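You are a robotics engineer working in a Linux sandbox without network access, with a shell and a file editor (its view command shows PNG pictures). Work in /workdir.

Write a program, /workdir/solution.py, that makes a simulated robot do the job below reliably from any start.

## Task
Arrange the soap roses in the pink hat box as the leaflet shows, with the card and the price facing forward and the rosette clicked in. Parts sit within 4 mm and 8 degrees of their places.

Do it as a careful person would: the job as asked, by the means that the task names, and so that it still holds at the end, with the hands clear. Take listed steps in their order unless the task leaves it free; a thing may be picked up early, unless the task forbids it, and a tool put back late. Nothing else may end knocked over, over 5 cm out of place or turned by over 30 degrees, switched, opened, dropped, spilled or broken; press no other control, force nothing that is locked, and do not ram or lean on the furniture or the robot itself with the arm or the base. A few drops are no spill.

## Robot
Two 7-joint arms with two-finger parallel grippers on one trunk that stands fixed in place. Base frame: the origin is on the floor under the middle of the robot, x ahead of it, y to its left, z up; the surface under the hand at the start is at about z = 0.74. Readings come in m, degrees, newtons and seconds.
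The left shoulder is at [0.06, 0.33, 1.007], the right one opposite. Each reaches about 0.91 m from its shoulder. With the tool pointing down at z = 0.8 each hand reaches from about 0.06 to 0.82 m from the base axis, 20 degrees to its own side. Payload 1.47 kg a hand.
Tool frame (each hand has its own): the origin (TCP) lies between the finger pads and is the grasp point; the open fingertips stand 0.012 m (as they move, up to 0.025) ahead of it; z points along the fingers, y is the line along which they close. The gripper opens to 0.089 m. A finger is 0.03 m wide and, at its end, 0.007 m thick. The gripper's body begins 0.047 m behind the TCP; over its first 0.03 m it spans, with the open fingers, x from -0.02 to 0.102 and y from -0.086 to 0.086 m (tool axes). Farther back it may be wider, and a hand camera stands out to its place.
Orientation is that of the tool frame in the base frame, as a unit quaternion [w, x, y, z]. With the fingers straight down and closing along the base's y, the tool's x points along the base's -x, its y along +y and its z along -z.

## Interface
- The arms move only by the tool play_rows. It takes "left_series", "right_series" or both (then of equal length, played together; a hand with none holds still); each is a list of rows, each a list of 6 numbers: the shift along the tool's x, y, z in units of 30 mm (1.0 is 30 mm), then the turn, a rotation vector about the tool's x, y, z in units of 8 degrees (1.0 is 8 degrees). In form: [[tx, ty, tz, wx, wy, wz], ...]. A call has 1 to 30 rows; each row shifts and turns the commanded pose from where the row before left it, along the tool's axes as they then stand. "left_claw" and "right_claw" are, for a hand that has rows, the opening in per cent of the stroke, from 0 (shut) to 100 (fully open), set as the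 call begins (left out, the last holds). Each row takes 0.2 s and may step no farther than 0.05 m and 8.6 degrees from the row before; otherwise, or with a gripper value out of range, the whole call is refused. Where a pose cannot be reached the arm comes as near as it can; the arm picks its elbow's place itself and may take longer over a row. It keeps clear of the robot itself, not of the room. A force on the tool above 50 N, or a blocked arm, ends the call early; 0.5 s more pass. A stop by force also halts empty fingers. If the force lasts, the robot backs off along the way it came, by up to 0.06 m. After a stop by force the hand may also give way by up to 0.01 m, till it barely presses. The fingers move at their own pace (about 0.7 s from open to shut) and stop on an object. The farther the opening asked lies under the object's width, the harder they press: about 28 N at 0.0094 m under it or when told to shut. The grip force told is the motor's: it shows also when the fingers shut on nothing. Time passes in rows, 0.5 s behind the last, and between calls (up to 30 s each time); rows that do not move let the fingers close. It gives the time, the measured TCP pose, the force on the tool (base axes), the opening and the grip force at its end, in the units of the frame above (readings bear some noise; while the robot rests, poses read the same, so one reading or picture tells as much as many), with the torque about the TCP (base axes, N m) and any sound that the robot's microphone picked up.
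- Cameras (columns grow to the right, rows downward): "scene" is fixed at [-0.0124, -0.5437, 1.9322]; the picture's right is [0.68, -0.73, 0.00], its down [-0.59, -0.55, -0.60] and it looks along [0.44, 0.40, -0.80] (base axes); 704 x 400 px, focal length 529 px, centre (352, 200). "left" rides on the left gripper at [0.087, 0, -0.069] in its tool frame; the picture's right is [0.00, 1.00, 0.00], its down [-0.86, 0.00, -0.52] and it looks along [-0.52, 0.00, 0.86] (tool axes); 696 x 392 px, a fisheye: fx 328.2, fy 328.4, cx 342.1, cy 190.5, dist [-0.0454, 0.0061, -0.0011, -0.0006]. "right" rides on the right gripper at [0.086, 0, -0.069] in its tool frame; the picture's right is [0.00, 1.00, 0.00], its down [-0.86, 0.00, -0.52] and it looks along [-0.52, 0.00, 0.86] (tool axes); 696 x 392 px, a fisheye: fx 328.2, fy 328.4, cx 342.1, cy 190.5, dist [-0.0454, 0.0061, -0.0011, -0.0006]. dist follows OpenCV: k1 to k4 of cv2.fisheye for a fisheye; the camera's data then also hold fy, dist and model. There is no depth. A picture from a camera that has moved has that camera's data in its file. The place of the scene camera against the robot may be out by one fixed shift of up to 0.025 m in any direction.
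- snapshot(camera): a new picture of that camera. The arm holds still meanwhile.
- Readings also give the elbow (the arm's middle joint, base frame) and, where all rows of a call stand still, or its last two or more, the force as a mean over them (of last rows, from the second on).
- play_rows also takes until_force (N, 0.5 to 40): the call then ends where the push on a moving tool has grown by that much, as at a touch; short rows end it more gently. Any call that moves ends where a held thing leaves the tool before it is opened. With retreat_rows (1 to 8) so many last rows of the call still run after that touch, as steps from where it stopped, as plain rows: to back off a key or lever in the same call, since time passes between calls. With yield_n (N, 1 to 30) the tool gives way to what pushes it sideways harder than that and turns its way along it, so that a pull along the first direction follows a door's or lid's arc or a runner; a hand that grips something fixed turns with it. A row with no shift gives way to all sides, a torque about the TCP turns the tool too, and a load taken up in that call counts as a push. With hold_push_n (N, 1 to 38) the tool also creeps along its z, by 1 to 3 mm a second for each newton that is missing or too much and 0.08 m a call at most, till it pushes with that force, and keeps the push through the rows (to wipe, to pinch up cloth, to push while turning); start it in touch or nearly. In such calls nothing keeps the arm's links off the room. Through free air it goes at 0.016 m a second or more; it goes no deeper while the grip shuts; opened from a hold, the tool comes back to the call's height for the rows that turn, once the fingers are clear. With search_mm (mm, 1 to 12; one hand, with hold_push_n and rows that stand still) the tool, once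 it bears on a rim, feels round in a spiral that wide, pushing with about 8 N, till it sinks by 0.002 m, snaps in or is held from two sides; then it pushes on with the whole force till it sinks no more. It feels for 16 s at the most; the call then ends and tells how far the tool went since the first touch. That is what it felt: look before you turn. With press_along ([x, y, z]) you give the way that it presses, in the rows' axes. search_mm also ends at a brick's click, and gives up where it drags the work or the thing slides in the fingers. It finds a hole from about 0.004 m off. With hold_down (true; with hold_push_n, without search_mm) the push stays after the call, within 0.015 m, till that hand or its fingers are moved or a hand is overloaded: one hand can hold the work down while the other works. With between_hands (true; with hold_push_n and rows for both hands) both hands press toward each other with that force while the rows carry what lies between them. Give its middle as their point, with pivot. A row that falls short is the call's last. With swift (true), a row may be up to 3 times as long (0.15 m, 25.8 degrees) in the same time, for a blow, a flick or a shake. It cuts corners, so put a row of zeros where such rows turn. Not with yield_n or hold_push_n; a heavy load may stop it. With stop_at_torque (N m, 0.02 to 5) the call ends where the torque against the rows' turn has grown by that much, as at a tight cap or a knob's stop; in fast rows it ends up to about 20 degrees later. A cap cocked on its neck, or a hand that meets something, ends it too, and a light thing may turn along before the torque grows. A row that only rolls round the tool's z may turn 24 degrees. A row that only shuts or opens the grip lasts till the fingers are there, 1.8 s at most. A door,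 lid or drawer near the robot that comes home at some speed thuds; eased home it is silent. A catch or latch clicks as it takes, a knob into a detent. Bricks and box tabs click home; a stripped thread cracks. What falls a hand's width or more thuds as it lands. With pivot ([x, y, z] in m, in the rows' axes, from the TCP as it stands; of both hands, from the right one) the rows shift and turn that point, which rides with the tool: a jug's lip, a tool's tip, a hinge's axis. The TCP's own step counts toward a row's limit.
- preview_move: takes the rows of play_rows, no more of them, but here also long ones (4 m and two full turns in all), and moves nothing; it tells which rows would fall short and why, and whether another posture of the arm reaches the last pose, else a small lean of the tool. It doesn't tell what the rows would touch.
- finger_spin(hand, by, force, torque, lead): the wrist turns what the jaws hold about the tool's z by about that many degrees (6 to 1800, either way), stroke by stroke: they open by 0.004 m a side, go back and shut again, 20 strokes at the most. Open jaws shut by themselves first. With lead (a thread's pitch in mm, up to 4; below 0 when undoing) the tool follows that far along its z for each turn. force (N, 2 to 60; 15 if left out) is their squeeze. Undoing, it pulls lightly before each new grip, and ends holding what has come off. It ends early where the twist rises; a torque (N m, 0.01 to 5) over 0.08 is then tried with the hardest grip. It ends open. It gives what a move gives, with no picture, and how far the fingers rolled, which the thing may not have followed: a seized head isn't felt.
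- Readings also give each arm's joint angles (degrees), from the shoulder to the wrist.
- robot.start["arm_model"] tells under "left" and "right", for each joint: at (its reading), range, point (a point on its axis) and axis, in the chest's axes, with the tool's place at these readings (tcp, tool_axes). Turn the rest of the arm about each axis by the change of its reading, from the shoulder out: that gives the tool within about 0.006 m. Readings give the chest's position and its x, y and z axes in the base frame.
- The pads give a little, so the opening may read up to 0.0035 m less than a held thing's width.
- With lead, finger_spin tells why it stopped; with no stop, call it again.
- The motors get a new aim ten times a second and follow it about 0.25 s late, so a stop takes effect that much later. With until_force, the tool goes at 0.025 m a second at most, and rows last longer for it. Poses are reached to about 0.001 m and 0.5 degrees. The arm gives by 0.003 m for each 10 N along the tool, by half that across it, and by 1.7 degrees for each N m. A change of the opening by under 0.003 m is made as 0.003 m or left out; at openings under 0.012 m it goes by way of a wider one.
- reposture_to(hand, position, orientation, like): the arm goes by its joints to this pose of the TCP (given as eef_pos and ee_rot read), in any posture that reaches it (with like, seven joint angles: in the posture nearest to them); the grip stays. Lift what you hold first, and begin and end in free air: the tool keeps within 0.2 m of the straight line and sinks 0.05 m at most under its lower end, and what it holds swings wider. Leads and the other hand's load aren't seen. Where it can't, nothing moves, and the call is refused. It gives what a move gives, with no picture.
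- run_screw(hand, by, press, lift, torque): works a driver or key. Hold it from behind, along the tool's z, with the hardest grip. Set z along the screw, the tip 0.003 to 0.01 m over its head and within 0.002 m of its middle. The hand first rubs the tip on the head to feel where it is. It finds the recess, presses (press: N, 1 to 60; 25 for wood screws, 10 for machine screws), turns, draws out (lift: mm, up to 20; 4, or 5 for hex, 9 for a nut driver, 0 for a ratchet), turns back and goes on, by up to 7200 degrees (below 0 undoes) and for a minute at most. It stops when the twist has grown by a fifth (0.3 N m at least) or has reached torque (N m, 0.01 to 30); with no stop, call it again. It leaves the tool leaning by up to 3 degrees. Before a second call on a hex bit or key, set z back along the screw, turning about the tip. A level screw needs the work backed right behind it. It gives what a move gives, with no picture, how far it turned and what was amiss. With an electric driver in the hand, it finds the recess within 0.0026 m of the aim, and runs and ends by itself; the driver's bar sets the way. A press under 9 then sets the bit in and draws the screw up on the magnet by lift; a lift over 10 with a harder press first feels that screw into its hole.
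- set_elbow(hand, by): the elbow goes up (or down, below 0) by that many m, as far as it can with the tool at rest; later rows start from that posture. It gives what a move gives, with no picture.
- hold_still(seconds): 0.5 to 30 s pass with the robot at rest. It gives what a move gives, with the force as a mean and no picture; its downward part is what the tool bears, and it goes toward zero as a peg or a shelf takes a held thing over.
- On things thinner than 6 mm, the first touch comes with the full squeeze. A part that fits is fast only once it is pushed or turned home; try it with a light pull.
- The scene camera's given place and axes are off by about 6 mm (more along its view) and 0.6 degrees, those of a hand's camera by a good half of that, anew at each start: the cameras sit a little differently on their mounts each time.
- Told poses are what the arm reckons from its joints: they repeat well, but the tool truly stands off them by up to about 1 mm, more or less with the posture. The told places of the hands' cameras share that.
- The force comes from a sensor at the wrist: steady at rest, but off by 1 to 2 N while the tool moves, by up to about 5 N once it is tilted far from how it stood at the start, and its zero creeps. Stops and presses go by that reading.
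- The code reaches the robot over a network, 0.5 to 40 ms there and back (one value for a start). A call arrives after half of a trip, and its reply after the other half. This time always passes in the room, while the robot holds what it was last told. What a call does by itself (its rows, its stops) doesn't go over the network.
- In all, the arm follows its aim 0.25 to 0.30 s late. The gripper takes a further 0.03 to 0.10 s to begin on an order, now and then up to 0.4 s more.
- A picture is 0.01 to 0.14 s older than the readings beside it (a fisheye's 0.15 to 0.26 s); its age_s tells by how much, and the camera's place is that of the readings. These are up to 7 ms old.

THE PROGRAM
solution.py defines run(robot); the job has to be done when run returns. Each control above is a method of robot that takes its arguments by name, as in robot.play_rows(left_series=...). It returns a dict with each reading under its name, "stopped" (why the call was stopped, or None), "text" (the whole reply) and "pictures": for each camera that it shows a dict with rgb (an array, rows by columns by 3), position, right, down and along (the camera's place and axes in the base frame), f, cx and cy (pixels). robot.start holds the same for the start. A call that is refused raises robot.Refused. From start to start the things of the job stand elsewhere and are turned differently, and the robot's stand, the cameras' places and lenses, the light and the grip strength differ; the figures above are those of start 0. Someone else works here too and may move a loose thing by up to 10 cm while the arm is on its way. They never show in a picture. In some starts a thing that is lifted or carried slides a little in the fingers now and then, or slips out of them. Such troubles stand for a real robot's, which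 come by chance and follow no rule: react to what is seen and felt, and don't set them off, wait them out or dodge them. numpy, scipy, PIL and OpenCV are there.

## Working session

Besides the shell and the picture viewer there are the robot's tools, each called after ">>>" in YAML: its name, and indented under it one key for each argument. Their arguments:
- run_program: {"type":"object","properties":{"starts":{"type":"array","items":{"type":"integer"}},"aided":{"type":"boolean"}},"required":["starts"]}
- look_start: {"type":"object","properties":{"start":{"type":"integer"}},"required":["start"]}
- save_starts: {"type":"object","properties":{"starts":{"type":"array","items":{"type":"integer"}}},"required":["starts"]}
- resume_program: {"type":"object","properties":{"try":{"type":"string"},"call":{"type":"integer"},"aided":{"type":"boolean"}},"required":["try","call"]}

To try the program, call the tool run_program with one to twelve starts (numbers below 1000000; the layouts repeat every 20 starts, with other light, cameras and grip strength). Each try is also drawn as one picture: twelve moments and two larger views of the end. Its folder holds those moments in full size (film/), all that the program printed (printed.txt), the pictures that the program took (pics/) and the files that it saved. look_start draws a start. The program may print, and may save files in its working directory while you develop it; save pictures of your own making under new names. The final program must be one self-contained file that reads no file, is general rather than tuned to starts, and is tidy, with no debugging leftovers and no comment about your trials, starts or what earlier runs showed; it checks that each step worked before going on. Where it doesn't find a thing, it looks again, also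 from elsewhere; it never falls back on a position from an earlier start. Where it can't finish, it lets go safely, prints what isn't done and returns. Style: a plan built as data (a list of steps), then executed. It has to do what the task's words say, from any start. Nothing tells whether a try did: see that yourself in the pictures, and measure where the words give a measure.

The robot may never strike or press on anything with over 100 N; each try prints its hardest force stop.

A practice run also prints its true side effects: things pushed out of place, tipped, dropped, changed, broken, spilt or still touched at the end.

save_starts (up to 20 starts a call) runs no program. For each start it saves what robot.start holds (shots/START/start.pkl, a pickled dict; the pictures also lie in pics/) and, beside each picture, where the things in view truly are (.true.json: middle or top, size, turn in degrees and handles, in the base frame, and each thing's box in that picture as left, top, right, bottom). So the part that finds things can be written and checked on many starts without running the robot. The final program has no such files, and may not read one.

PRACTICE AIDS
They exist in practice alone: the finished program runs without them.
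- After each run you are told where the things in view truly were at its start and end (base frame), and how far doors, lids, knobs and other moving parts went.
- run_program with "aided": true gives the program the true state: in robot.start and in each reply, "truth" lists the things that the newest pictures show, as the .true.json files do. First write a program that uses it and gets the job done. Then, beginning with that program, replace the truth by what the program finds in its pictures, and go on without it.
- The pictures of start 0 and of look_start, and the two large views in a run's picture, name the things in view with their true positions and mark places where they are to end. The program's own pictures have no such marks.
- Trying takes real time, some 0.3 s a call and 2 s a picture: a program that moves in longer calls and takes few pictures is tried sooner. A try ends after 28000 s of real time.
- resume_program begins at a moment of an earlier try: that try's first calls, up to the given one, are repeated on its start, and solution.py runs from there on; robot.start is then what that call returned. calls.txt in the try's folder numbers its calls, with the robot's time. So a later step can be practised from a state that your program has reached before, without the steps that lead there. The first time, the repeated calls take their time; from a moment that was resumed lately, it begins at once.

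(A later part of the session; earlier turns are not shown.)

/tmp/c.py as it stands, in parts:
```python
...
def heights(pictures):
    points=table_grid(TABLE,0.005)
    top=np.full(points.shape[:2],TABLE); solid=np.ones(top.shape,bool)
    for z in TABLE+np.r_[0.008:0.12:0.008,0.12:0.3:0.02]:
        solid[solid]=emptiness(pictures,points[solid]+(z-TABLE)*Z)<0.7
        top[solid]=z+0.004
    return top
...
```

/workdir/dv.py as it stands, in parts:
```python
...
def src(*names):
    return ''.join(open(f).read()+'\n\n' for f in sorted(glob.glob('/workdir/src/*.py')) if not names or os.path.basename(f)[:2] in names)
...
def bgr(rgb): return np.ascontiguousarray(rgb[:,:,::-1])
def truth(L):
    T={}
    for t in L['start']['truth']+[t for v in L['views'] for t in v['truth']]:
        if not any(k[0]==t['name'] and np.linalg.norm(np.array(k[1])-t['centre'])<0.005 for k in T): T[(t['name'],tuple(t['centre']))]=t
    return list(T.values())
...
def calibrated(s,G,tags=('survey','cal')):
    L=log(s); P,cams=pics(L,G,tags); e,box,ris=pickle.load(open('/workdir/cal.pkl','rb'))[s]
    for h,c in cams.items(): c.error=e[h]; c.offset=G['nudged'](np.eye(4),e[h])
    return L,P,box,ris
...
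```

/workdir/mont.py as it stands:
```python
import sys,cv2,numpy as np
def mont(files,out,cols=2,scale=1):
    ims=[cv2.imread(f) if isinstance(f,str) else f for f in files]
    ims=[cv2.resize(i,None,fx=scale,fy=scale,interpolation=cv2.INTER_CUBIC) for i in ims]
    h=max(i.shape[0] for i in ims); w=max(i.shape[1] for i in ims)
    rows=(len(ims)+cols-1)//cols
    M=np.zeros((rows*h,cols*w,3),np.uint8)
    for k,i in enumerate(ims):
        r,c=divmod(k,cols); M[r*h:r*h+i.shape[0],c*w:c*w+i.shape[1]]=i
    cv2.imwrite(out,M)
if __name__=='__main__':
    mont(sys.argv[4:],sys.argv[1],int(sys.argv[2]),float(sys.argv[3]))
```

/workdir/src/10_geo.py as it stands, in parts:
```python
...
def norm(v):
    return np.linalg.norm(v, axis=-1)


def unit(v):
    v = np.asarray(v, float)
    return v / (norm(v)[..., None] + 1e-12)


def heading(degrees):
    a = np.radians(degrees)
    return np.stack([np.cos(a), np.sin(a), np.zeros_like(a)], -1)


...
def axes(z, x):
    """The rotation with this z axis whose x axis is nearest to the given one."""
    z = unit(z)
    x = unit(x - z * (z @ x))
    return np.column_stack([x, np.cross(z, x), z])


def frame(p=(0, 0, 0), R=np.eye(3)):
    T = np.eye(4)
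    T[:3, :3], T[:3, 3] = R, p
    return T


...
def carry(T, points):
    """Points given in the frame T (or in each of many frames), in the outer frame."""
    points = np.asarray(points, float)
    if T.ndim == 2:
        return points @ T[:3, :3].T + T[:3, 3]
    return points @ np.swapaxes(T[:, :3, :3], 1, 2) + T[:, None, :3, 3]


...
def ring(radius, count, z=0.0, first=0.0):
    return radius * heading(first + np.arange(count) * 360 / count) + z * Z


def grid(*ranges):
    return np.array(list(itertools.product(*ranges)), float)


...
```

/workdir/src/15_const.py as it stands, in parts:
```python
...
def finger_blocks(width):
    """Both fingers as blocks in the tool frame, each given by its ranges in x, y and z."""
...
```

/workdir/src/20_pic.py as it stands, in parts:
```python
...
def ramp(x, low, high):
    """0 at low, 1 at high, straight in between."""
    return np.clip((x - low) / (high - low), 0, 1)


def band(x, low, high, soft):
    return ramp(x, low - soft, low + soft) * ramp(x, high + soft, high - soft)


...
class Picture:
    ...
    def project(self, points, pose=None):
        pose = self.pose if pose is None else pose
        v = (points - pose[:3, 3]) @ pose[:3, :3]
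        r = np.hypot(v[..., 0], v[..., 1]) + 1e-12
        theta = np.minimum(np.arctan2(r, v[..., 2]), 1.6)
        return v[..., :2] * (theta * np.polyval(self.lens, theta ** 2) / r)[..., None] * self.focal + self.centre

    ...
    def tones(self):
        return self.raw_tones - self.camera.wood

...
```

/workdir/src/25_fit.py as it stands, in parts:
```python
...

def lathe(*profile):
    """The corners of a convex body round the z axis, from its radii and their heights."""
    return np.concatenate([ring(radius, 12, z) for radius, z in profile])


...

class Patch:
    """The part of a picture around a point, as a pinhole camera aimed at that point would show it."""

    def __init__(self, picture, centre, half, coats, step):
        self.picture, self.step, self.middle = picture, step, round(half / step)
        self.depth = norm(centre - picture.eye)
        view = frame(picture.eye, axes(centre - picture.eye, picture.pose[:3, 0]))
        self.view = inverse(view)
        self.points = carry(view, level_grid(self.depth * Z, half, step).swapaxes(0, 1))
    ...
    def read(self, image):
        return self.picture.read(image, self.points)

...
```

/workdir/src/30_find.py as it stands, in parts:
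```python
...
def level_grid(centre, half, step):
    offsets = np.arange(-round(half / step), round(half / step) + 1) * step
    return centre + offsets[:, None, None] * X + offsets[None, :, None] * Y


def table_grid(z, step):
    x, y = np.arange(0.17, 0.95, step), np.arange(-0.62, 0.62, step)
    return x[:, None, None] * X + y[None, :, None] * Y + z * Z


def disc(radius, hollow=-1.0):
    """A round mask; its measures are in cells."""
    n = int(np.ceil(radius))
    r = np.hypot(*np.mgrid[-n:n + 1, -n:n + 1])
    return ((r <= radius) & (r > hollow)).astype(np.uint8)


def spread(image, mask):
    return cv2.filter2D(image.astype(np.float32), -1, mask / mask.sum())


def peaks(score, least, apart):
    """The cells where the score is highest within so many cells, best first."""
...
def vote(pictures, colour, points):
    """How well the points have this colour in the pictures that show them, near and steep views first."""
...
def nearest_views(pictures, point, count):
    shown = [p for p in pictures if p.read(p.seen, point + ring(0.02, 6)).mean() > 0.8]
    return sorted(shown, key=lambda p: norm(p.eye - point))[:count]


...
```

View /workdir/v/a.png

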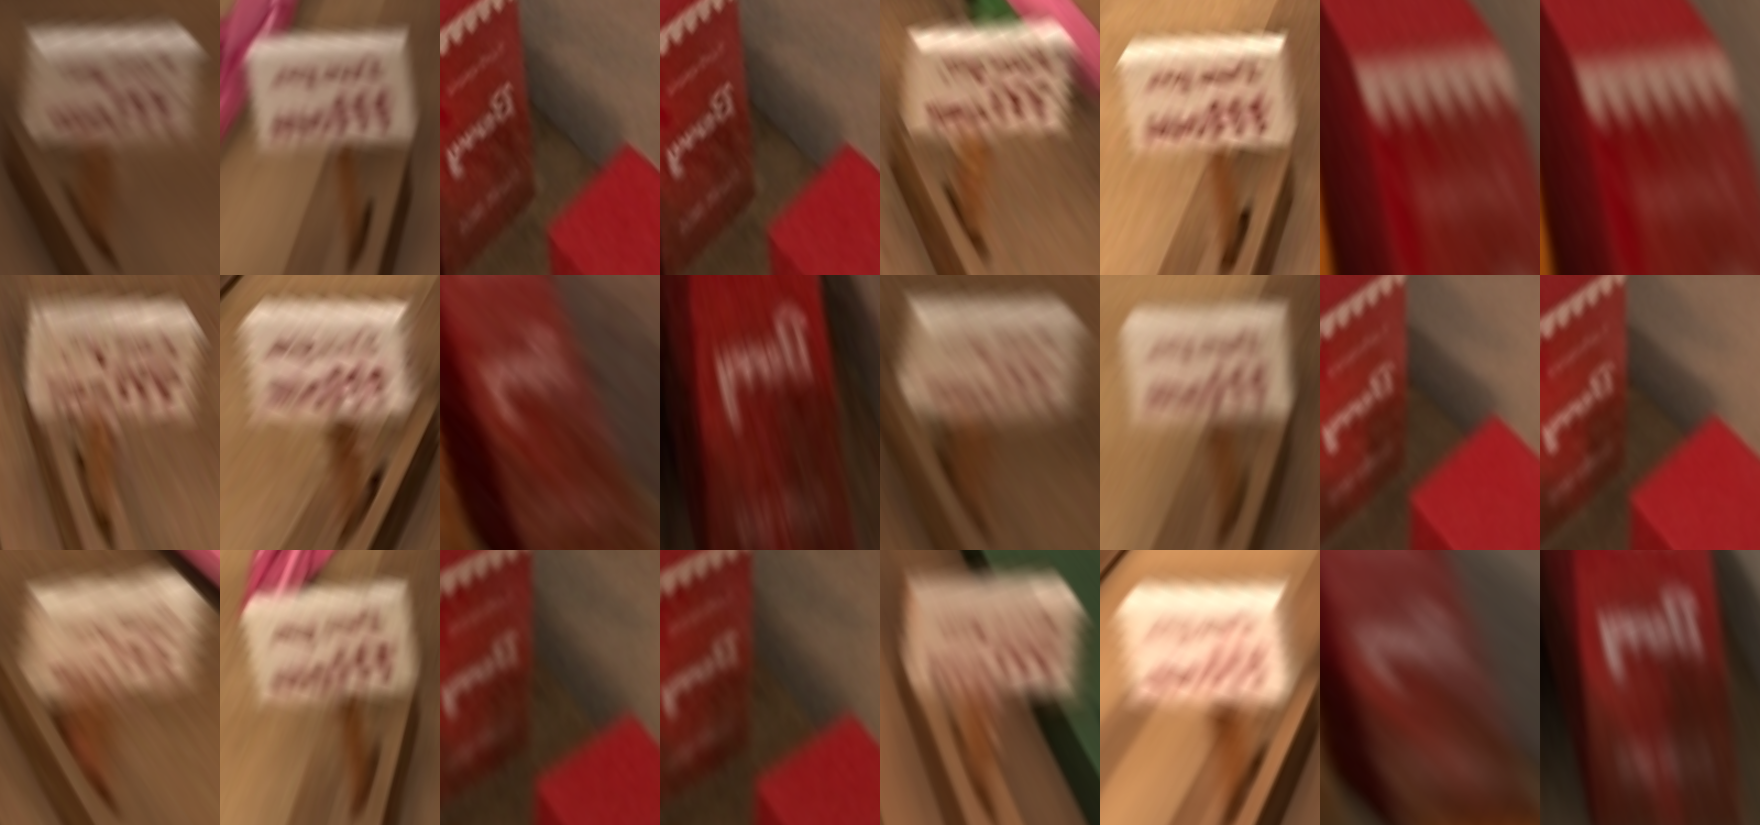

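```bash
cd /workdir && rm src/32_roses.py && python - <<'E'
s=open('src/25_fit.py').read()
a=s.index('def lathe'); b=s.index('class Patch')
shapes=s[a:b]
s=s[:a]+s[b:]
open('src/25_fit.py','w').write(s)
E
cat > src/17_things.py <<'E'
# ---------------------------------------------------------------- the things' shapes
# A loose thing's z axis points to the end that goes into its place, its x axis out of its face.

def lathe(*profile):
    """The corners of a convex body round the z axis, from its radii and their heights."""
    return np.concatenate([ring(radius, 12, z) for radius, z in profile])


@dataclass
class Coat:
    """Convex bodies of one colour. Pixels of the hiding colours tell nothing about them."""
    colour: str
    bodies: list
    weight: float = 1.0
    hiding: tuple = ()


@dataclass
class Solid:
    """A block with these half sizes; with two of them, a cylinder's radius and half height."""
    pose: np.ndarray
    half: tuple

    def distance(self, points):
        p = np.abs((points - self.pose[:3, 3]) @ self.pose[:3, :3])
        if len(self.half) == 2:
            p = np.stack([np.hypot(p[..., 0], p[..., 1]), p[..., 2]], -1)
        p = p - self.half
        return norm(np.maximum(p, 0)) + np.minimum(p.max(-1), 0)


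def rod(radius, low, high):
    return Solid(frame((low + high) / 2 * Z), (radius, (high - low) / 2))


def block(*ranges):
    return Solid(frame(np.mean(ranges, 1)), tuple(np.ptp(ranges, axis=1) / 2))


def balls(radius, *ranges):
    """Spheres on a grid, each a row of x, y, z and radius."""
    return grid(*ranges, [radius])


STEM = [lathe((0.0026, 0.0), (0.0026, 0.0395), (0.0012, 0.041)), lathe((0.0026, 0.002), (0.0075, -0.008))]
HEAD = [lathe((0.008, -0.008), (0.0165, -0.014), (0.0195, -0.023), (0.0185, -0.034), (0.013, -0.040))]
POST = [grid([-0.003, 0.015], [-0.005, 0.005], [-0.005, 0.006]), lathe((0.003, 0.006), (0.003, 0.023), (0.0014, 0.025))]
SATIN = [lathe((0.015, 0.015), (0.023, 0.021), (0.023, 0.027), (0.013, 0.033))[:, ::-1]]
CARD = [grid([-0.001, 0.001], [-0.028, 0.028], [-0.019, 0.019])]
STICK = [lathe((0.002, 0.019), (0.002, 0.093))]
PRICE = [grid([-0.0008, 0.0008], [-0.021, 0.021], [-0.014, 0.014])]
TAB = [grid([-0.0008, 0.0008], [-0.015, 0.015], [0.014, 0.05])]

SOLIDS = {
    'box': [rod(BOX_RADIUS + 0.002, TABLE - FOAM, RIM), block((0.095, 0.114), (-0.05, -0.03), (-0.022, 0.006)),
            block((0.088, 0.106), (0.027, 0.066), (-0.022, 0.006))],
    'riser': [rod(RISER_RADIUS, -RISER_HEIGHT, 0), rod(0.008, 0, TUBE)],
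    'rose': [rod(0.02, -0.039, -0.008), rod(0.003, -0.008, 0.041)],
    'rosette': [Solid(frame(0.024 * X, axes(X, Z)), (0.024, 0.009)), block((-0.003, 0.015), (-0.005, 0.005), (-0.005, 0.025))],
    'price': [block((-0.001, 0.001), (-0.021, 0.021), (-0.014, 0.05))],
    'card': [block((-0.001, 0.001), (-0.028, 0.028), (-0.019, 0.019)), rod(0.002, 0.019, 0.093)],
}


@dataclass(eq=False)
class Thing:
    kind: str
    pose: np.ndarray
    colour: str = ''
    score: float = 0.0

    @property
    def at(self):
        return self.pose[:3, 3]

    @property
    def upright(self):
        return self.pose[2, 2] < -0.8

    @property
    def solids(self):
        return [Solid(self.pose @ solid.pose, solid.half) for solid in SOLIDS[self.kind]]

    @property
    def coats(self):
        return {'rose': [Coat('stem', STEM, 1.0, (self.colour,)), Coat(self.colour, HEAD, 0.25, ('stem',))],
                'rosette': [Coat('post', POST), Coat('satin', POST + SATIN, 0.3)],
                'price': [Coat('paper', PRICE)],
                'card': [Coat('paper', CARD)]}[self.kind]
E
cat > src/32_loose.py <<'E'
def emptiness(pictures, points):
    """0 to 1: how surely some picture shows the bare table through the points."""
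    best = np.zeros(points.shape[:-1], np.float32)
    for picture in pictures:
        sight = points - picture.eye
        behind = picture.eye + sight * ((TABLE - picture.eye[2]) / np.minimum(sight[..., 2:], -1e-3))
        on_table = (behind[..., 0] > 0.2) & (behind[..., 0] < 0.98) & (np.abs(behind[..., 1] + 0.1) < 0.69)
        best = np.maximum(best, picture.read(picture.bare, points) * on_table)
    return best


def blobs(pictures, colour, z, radius):
    """The middles of round patches of this colour at this height, with their scores."""
    step = 0.004
    points = table_grid(z, step)
    shade = vote(pictures, colour, points)
    score = spread(shade, disc(0.7 * radius / step)) - 0.8 * spread(shade, disc(1.6 * radius / step, 1.25 * radius / step))
    return [(points[cell], score[cell]) for cell in peaks(score, 0.3, 1.2 * radius / step)]


def stem_from(pictures, head):
    """The pose of the lying rose with this head that shows most stem, and how much."""
    trials = grid(np.arange(0, 360, 4.0), [-0.003, 0, 0.003], [0, 1, 2])
    along, kind = heading(trials[:, 0]), trials[:, 2].astype(int)
    across = np.cross(Z, along)
    along = unit(along - np.array([0, 0, 0.25])[kind, None] * Z)
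    middle = head + 0.024 * along + trials[:, 1:2] * across + np.array([-0.003, 0.005, -0.003])[kind, None] * Z
    stem = middle[:, None] + np.r_[-0.004, -0.002, 0, 0.002:0.037:0.006][:, None] * along[:, None]
    shade = [vote(pictures, 'stem', stem + side * across[:, None]).mean(1) for side in (0, 0.008, -0.008)]
    score = shade[0] - np.maximum(shade[1], shade[2])
    return frame(middle[score.argmax()], axes(along[score.argmax()], Z)), score.max()


def find_roses(pictures, colour):
    found = []
    for head, score in blobs(pictures, colour, TABLE + 0.022, 0.019):
        pose, stem = stem_from(pictures, head)
        found.append(Thing('rose', pose, colour, (score + min(stem, 0.6) / 0.6) / 2 * emptiness(pictures, head + ring(0.035, 12)).mean()))
    for head, score in blobs(pictures, colour, TABLE + 0.075, 0.019):
        inside, beside, under = [emptiness(pictures, head + ring(r, 12, z)).mean() for r, z in ((0.01, 0), (0.03, 0), (0.014, -0.036))]
        found.append(Thing('rose', frame(head - 0.026 * Z, axes(-Z, X)), colour, (score + 1 - inside) / 2 * beside * under))
    return found


def find_rosette(pictures):
    found = []
    for middle, score in blobs(pictures, 'satin', TABLE + 0.02, 0.023):
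        score *= vote(pictures, 'pink', middle + ring(0.012, 12)).mean() * emptiness(pictures, middle + ring(0.04, 12)).mean()
        found.append(Thing('rosette', frame(middle + 0.022 * Z, axes(X, -Z)), score=score))
    return found


def find_sheets(pictures, kind, z, width):
    """The upright sheets of paper with this width and their middle at this height."""
    step = 0.0025
    points, fronts = table_grid(z, step), heading(np.arange(90, 270, 10.0))
    shade, cells = vote(pictures, 'paper', points), level_grid(0, width, step)
    scores = []
    for front in fronts:
        ahead, aside = np.abs(cells @ front), np.abs(cells @ np.cross(Z, front)) / width
        scores.append(spread(shade, (ahead < 0.002) & (aside < 0.45))
                      - spread(shade, (np.abs(ahead - 0.01) < 0.003) & (aside < 0.45))
                      - spread(shade, (ahead < 0.002) & (np.abs(aside - 0.72) < 0.15)) / 2)
    best, way = np.max(scores, 0), np.argmax(scores, 0)
    found = []
    for cell in peaks(best, 0.25, 0.02 / step):
        pose = frame(points[cell], axes(-Z, fronts[way[cell]]))
        face = grid([0], np.array([-0.35, 0, 0.35]) * width, [-0.008, 0, 0.008])
        beside = np.r_[face + 0.02 * X, face - 0.02 * X, face - 0.035 * Z]
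        score = best[cell] * emptiness(pictures, carry(pose, beside)).mean() ** 2
        found.append(Thing(kind, pose, score=score * vote(pictures, 'paper', carry(pose, face)).mean()))
    return found
E
cat > /tmp/b.py <<'E'
from dv import *
import time
exec(src())
for s in range(20,40):
    L,P,box,ris=calibrated(s,globals(),('survey',)); t0=time.time()
    T=truth(L); out=''
    free=lambda t: norm((t.at-box[:3,3])[:2])>BOX_RADIUS+0.01 and norm((t.at-ris[:3,3])[:2])>RISER_RADIUS+0.005
    roses=[]
    for col in ('red','pink','cream'):
        C=sorted(filter(free,find_roses(P,col)),key=lambda t:-t.score); roses+=C[:5]
        tr=np.array([t['centre'] for t in T if 'rose' in t['name'] and col in t['name']])
        out+=f' {col}:'+' '.join('%s%02d%s'%('^' if t.upright else '',t.score*100,'' if norm(tr-t.at).min()<.012 else '!') for t in C[3:7])
    C=sorted([t for t in filter(free,find_rosette(P)) if min(norm((carry(r.pose,-0.024*Z)-t.at)[:2]) for r in roses)>.03],key=lambda t:-t.score); out+=' | ros '+' '.join('%02d'%(t.score*100) for t in C[:3])+str(C[0].at[:2].round(2))
    for k,z,w in (('card',.845,.056),('price',.805,.042)):
        C=sorted(filter(free,find_sheets(P,k,z,w)),key=lambda t:-t.score); out+=f' | {k} '+' '.join('%02d'%(t.score*100) for t in C[:3])+str(C[0].at[:2].round(2))
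    print(s,out,round(time.time()-t0,1))
E
python /tmp/b.py
```

```text
20  red:^90 84! 18! ^14! pink:92 91 ^46! 39! cream:89 ^57 ^32! ^30! | ros 87 55 46[ 0.66 -0.38] | card 84 22 22[ 0.64 -0.28] | price 48 27 21[ 0.57 -0.28] 3.4
21  red:^90 90 ^18! ^17! pink:^85 76 40! ^27! cream:86 ^52 ^31! ^26! | ros 95 47 46[ 0.4  -0.08] | card 71 33 24[ 0.64 -0.3 ] | price 37 28 18[ 0.57 -0.3 ] 3.2
22  red:90 89 ^18! ^17! pink:92 92 41! ^30! cream:^65 ^61 ^31! ^26! | ros 95 58 54[ 0.46 -0.38] | card 62 18 17[ 0.63 -0.34] | price 57 22 16[ 0.56 -0.33] 3.4
23  red:90! 90 ^24! ^19! pink:92 92 40! 26! cream:^71 ^57 ^29! ^28! | ros 94 57 47[ 0.45 -0.22] | card 90 23 22[ 0.63 -0.29] | price 59 27 23[ 0.56 -0.28] 3.4
24  red:95 ^93 ^20! ^14! pink:93 93 40! 27! cream:^75 ^60 34! ^32! | ros 96 57 49[ 0.67 -0.36] | card 82 25 18[ 0.63 -0.28] | price 52 27 17[ 0.56 -0.28] 3.5
25  red:87 85 ^21! ^21! pink:92 89 42! 27! cream:86 ^65 ^35! ^31! | ros 96 58 53[ 0.46 -0.22] | card 71 26 20[ 0.63 -0.34] | price 63 23 20[ 0.56 -0.33] 3.3
26  red:92 91 ^27! ^19! pink:90 90 40! 28! cream:90 ^46 30! ^29! | ros 95 61 55[ 0.71 -0.42] | card 47 25 20[ 0.64 -0.31] | price 60 20 17[ 0.58 -0.32] 3.3
27  red:90 87! ^34! ^23! pink:96 90 37! ^29! cream:44! ^39 ^35 ^29! | ros 90 58 56[ 0.55 -0.15] | card 49 34 21[ 0.55 -0.25] | price 46 28 22[ 0.48 -0.24] 3.3
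28  red:^93 91 ^20! ^16! pink:93 91 38! 28! cream:^63 62 ^35! ^31! | ros 94 58 49[ 0.45 -0.28] | card 93 33 27[ 0.63 -0.27] | price 52 30 24[ 0.56 -0.27] 3.4
29  red:91! 90 ^18! ^17! pink:88 85 41! 27! cream:^61 ^56 ^35! ^29! | ros 97 59 52[ 0.41 -0.38] | card 86 20 19[ 0.62 -0.33] | price 52 22 21[ 0.55 -0.32] 3.4
30  red:91 88! ^16! ^14! pink:91 73 ^47! 37! cream:^61 ^52 ^28! ^28! | ros 90 47 44[ 0.79 -0.22] | card 75 30 21[ 0.63 -0.28] | price 42 31 21[ 0.56 -0.28] 3.3
31  red:92 ^91 ^21! ^18! pink:90 88 38! 28! cream:88 ^65 ^32! ^28! | ros 94 63 56[ 0.45 -0.3 ] | card 70 24 22[ 0.63 -0.28] | price 60 31 19[ 0.56 -0.28] 3.4
32  red:90 61 ^21! ^19! pink:92 ^92 39! 37! cream:^80 ^58 ^32! ^30! | ros 93 56 50[ 0.51 -0.32] | card 72 28 24[ 0.63 -0.24] | price 31 23 19[ 0.56 -0.23] 3.6
33  red:91! ^90 ^24! ^21! pink:91 90 38! ^27! cream:^83 ^67 ^31! ^28! | ros 95 57 50[ 0.57 -0.36] | card 84 27 21[ 0.63 -0.28] | price 52 25 19[ 0.56 -0.28] 3.6
34  red:94 93 ^28! ^26! pink:^92 92 39! 28! cream:77 ^49 37! ^36! | ros 95 58 53[ 0.47 -0.36] | card 91 27 24[ 0.62 -0.28] | price 38 34 24[ 0.55 -0.27] 3.4
35  red:^96 93 ^31! ^23! pink:93 ^93 41! ^29! cream:^53 ^45 ^29! ^29! | ros 95 49 46[ 0.43 -0.22] | card 91 23 21[ 0.63 -0.28] | price 48 25 19[ 0.56 -0.28] 3.4
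36  red:93 90 ^23! ^21! pink:89 66 40! ^26! cream:^70 ^64 ^25! ^25! | ros 95 55 47[ 0.49 -0.26] | card 69 24 23[ 0.65 -0.3 ] | price 49 21 19[ 0.58 -0.3 ] 3.4
37  red:^93 90 ^22! ^19! pink:94 93 42! 28! cream:^84 ^59 ^34! ^26! | ros 96 63 56[ 0.45 -0.36] | card 68 34 26[ 0.62 -0.32] | price 48 25 19[ 0.55 -0.32] 3.3
38  red:91 88! ^22! ^21! pink:^93 93 40! 29! cream:84 ^58 ^29! ^27! | ros 95 63 51[ 0.39 -0.36] | card 64 26 21[ 0.63 -0.33] | price 51 22 18[ 0.56 -0.33] 3.4
39  red:^92 72 ^20! ^15! pink:91 86 38! 36! cream:^58 ^57 ^31! ^28! | ros 96 59 50[ 0.73 -0.32] | card 82 24 17[ 0.61 -0.27] | price 44 25 23[ 0.54 -0.27] 3.5
```

```bash
cd /workdir && cat > /tmp/b.py <<'E'
from dv import *
exec(src())
ims=[]; A=[];B=[];W=[];D=[]
for s in range(20,40):
    L,P,box,ris=calibrated(s,globals(),('survey',))
    for t in truth(L):
        if 'cream' in t['name']:
            up=t['centre'][2]>.78
            a=np.radians(t['yaw']+90); c=np.array(t['centre'])+(0.026*Z if up else -0.024*np.array([np.cos(a),np.sin(a),0]))
            for p in nearest_views(P,c,2):
                g=carry(frame(c,axes(c-p.eye,X+.1*Y)),level_grid(0,.03,.0006)); m=norm(g-c)<.013
                (A if up else B).append(p.read(p.tones,g)[m][::8])
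                if up and s%3==0 and len(ims)<48: ims+=[bgr(p.read(p.rgb,g)),cv2.cvtColor((p.read(p.map('cream'),g)*255).astype(np.uint8),cv2.COLOR_GRAY2BGR)]
    for p in P:
        g=grid(np.arange(.25,.72,.01),np.arange(-.35,.5,.01),[.74]); ok=(p.read(p.seen,g)>.9)&(norm((g-box[:3,3])[:,:2])>.17); W.append(p.read(p.tones,g[ok]))
        blk=finger_blocks(.089); px=p.project(grid([-.01,0,.01,.015],[.047,.05],np.arange(-.03,.005,.003)),CAMERA@p.camera.offset).astype(int); px=px[px[:,1]<390]; D.append(p.tones[px[:,1],px[:,0]])
mont(ims,'v/a.png',12,1.4)
def sc(i,j,rx,ry):
    im=np.zeros((500,500,3),np.float32)
    for ch,S in ((2,A),(1,B),(0,W)):
        S=np.concatenate(S); h=np.histogram2d(S[:,j],S[:,i],250,[ry,rx])[0]; im[...,ch]=cv2.resize(np.log1p(h)/np.log1p(h.max()),(500,500))[::-1]
    im=(im*255).astype(np.uint8); S=np.concatenate(D)[::7]
    for x,y in S[:,[i,j]]: cv2.circle(im,(int((x-rx[0])/(rx[1]-rx[0])*500),int(500-(y-ry[0])/(ry[1]-ry[0])*500)),1,(0,255,255),-1)
    for k in range(1,10): cv2.putText(im,'%.1f'%(rx[0]+k/10*(rx[1]-rx[0])),(k*50-12,495),0,.4,(255,255,255)); cv2.putText(im,'%.1f'%(ry[0]+k/10*(ry[1]-ry[0])),(0,500-k*50+4),0,.4,(255,255,255))
    return im
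mont([sc(1,2,(-.6,.4),(-.4,.6)),sc(0,1,(-2.4,.6),(-.6,.4)),sc(0,2,(-2.4,.6),(-.4,.6))],'v/b.png',3)
E
python /tmp/b.py; python -c "
from mont import *
mont(['v/a.png','v/b.png'],'v/c.png',1)"
```

```text
(no output)
```

View /workdir/v/c.png

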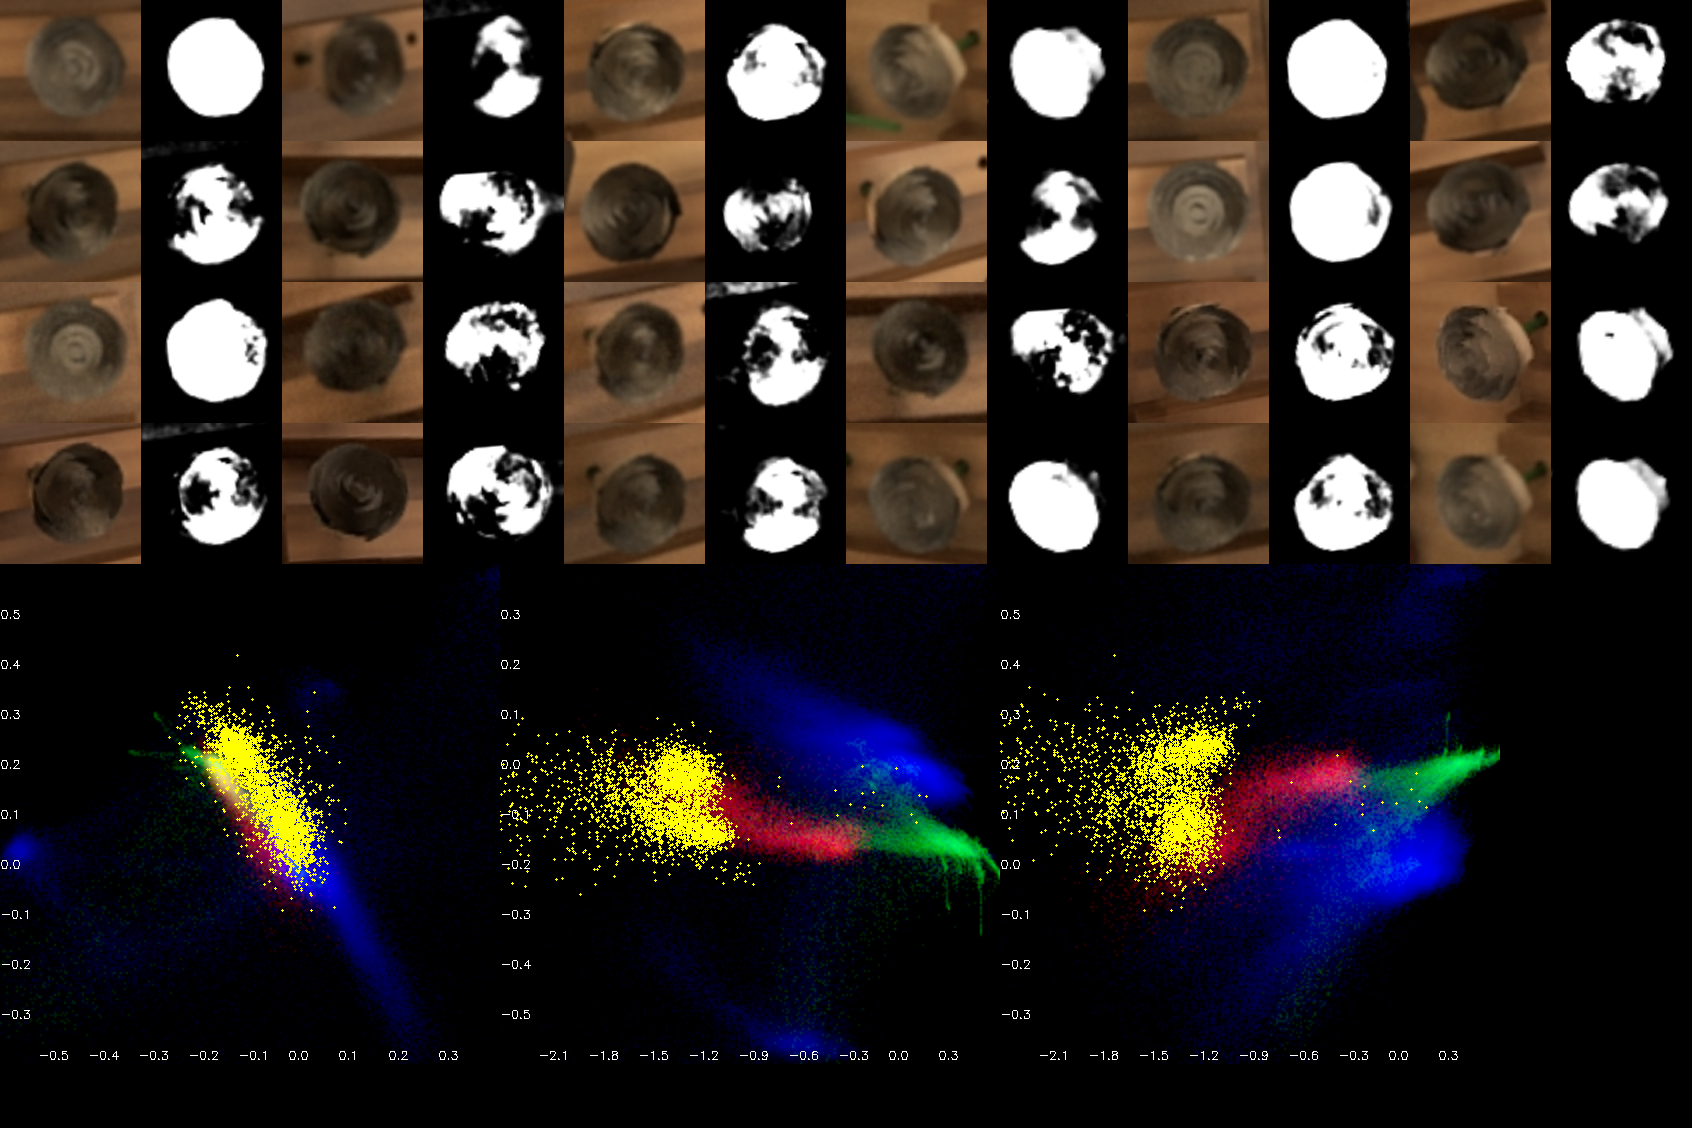

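```bash
cd /workdir && python - <<'E'
import re
s=open('src/20_pic.py').read()
s=re.sub(r"    'wood': .*\n","    'wood': lambda l, r, b: band(r + 0.5 * b + 0.08 * l, -0.06, 0.15, 0.02) * band(b, -0.3, 0.15, 0.02) * ramp(l, -1.7, -1.4),\n",s)
s=re.sub(r"    'cream': .*\n","    'cream': lambda l, r, b: ramp(0.4 * b - r - 0.11 * l, 0.1, 0.16) * band(r, -0.33, 0.04, 0.03) * band(b, -0.1, 0.4, 0.04),\n",s)
s=re.sub(r"    'dark': .*\n","    'dark': lambda l, r, b: ramp(l, -0.95, -1.25) * ramp(r + 0.11 * l, 0, -0.06),\n",s)
open('src/20_pic.py','w').write(s)
E
cat > /tmp/b.py <<'E'
from dv import *
import time
exec(src())
for s in range(20,40):
    L,P,box,ris=calibrated(s,globals(),('survey',)); t0=time.time()
    T=truth(L); out=''
    free=lambda t: norm((t.at-box[:3,3])[:2])>BOX_RADIUS+0.01 and norm((t.at-ris[:3,3])[:2])>RISER_RADIUS+0.005
    for col in ('cream',):
        C=sorted(filter(free,find_roses(P,col)),key=lambda t:-t.score)
        tr=np.array([t['centre'] for t in T if 'rose' in t['name'] and col in t['name']])
        out+=f' {col}:'+' '.join('%s%02d%s'%('^' if t.upright else '',t.score*100,'' if norm(tr-t.at).min()<.012 else '!'+str(t.at[:2].round(2))) for t in C[3:6])
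    for k,z,w in (('card',.845,.056),('price',.805,.042)):
        C=sorted(filter(free,find_sheets(P,k,z,w)),key=lambda t:-t.score); out+=f' | {k} '+' '.join('%02d'%(t.score*100)+str(t.at[:2].round(2)) for t in C[:2])
    print(s,out,round(time.time()-t0,1))
E
python /tmp/b.py
```

```text
20  cream:^89 89 ^31![0.41 0.34] | card 84[ 0.64 -0.28] 23[ 0.64 -0.56] | price 48[ 0.57 -0.28] 27[ 0.64 -0.28] 3.0
21  cream:85 82 37![ 0.66 -0.24] | card 71[ 0.64 -0.3 ] 33[ 0.64 -0.56] | price 37[ 0.57 -0.3 ] 28[ 0.65 -0.29] 2.8
22  cream:^89 ^89 ^44![0.35 0.51] | card 63[ 0.63 -0.34] 20[ 0.44 -0.38] | price 57[ 0.56 -0.33] 23[ 0.46 -0.39] 2.9
23  cream:^87 69 ^30![ 0.55 -0.28] | card 91[ 0.63 -0.29] 23[ 0.73 -0.05] | price 59[ 0.56 -0.28] 27[ 0.64 -0.28] 2.8
24  cream:^92 89 ^27![ 0.55 -0.28] | card 83[ 0.63 -0.28] 32[ 0.64 -0.56] | price 52[ 0.56 -0.28] 27[ 0.63 -0.28] 2.7
25  cream:90 85 ^38![0.35 0.52] | card 75[ 0.63 -0.34] 26[0.58 0.1 ] | price 63[ 0.56 -0.33] 23[0.8  0.39] 2.7
26  cream:87 ^86 ^29![ 0.88 -0.57] | card 47[ 0.64 -0.31] 25[ 0.58 -0.31] | price 61[ 0.58 -0.32] 20[0.78 0.34] 2.7
27  cream:^77 ^74 42![0.78 0.25] | card 49[ 0.55 -0.25] 34[ 0.64 -0.56] | price 46[ 0.48 -0.24] 28[ 0.71 -0.55] 2.5
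28  cream:^89 50 ^35![0.78 0.23] | card 93[ 0.63 -0.27] 34[ 0.64 -0.56] | price 52[ 0.56 -0.27] 30[ 0.63 -0.27] 2.7
29  cream:90 ^88 36![ 0.72 -0.38] | card 86[ 0.62 -0.33] 23[ 0.4  -0.39] | price 52[ 0.55 -0.32] 24[ 0.4  -0.37] 2.9
30  cream:92 ^87 ^26![ 0.76 -0.53] | card 75[ 0.63 -0.28] 31[ 0.63 -0.56] | price 42[ 0.56 -0.28] 31[ 0.63 -0.28] 2.6
31  cream:90 90 ^24![ 0.88 -0.53] | card 70[ 0.63 -0.28] 26[ 0.64 -0.56] | price 60[ 0.56 -0.28] 31[ 0.64 -0.28] 2.8
32  cream:^87 ^85 ^32![ 0.78 -0.62] | card 72[ 0.63 -0.24] 28[ 0.64 -0.52] | price 31[ 0.56 -0.23] 23[ 0.62 -0.56] 2.7
33  cream:90 87 ^29![0.79 0.31] | card 86[ 0.63 -0.28] 29[ 0.64 -0.56] | price 52[ 0.56 -0.28] 25[ 0.64 -0.28] 2.7
34  cream:79 ^76 34![0.91 0.21] | card 91[ 0.62 -0.28] 27[ 0.64 -0.56] | price 38[ 0.55 -0.27] 34[ 0.63 -0.27] 2.6
35  cream:^92 ^82 ^31![ 0.76 -0.53] | card 91[ 0.63 -0.28] 24[ 0.64 -0.56] | price 48[ 0.56 -0.28] 25[ 0.63 -0.28] 2.6
36  cream:88 ^88 ^27![ 0.76 -0.53] | card 69[ 0.65 -0.3 ] 25[ 0.64 -0.56] | price 50[ 0.58 -0.3 ] 21[ 0.65 -0.3 ] 2.5
37  cream:^91 84 ^25![0.4  0.44] | card 68[ 0.62 -0.32] 34[ 0.64 -0.56] | price 48[ 0.55 -0.32] 25[ 0.45 -0.38] 2.6
38  cream:88 84 ^37![ 0.88 -0.57] | card 66[ 0.63 -0.33] 26[ 0.58 -0.51] | price 51[ 0.56 -0.33] 27[ 0.37 -0.37] 2.8
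39  cream:^90 ^89 ^30![ 0.76 -0.53] | card 83[ 0.61 -0.27] 29[ 0.64 -0.56] | price 44[ 0.54 -0.27] 27[ 0.71 -0.56] 2.9
```

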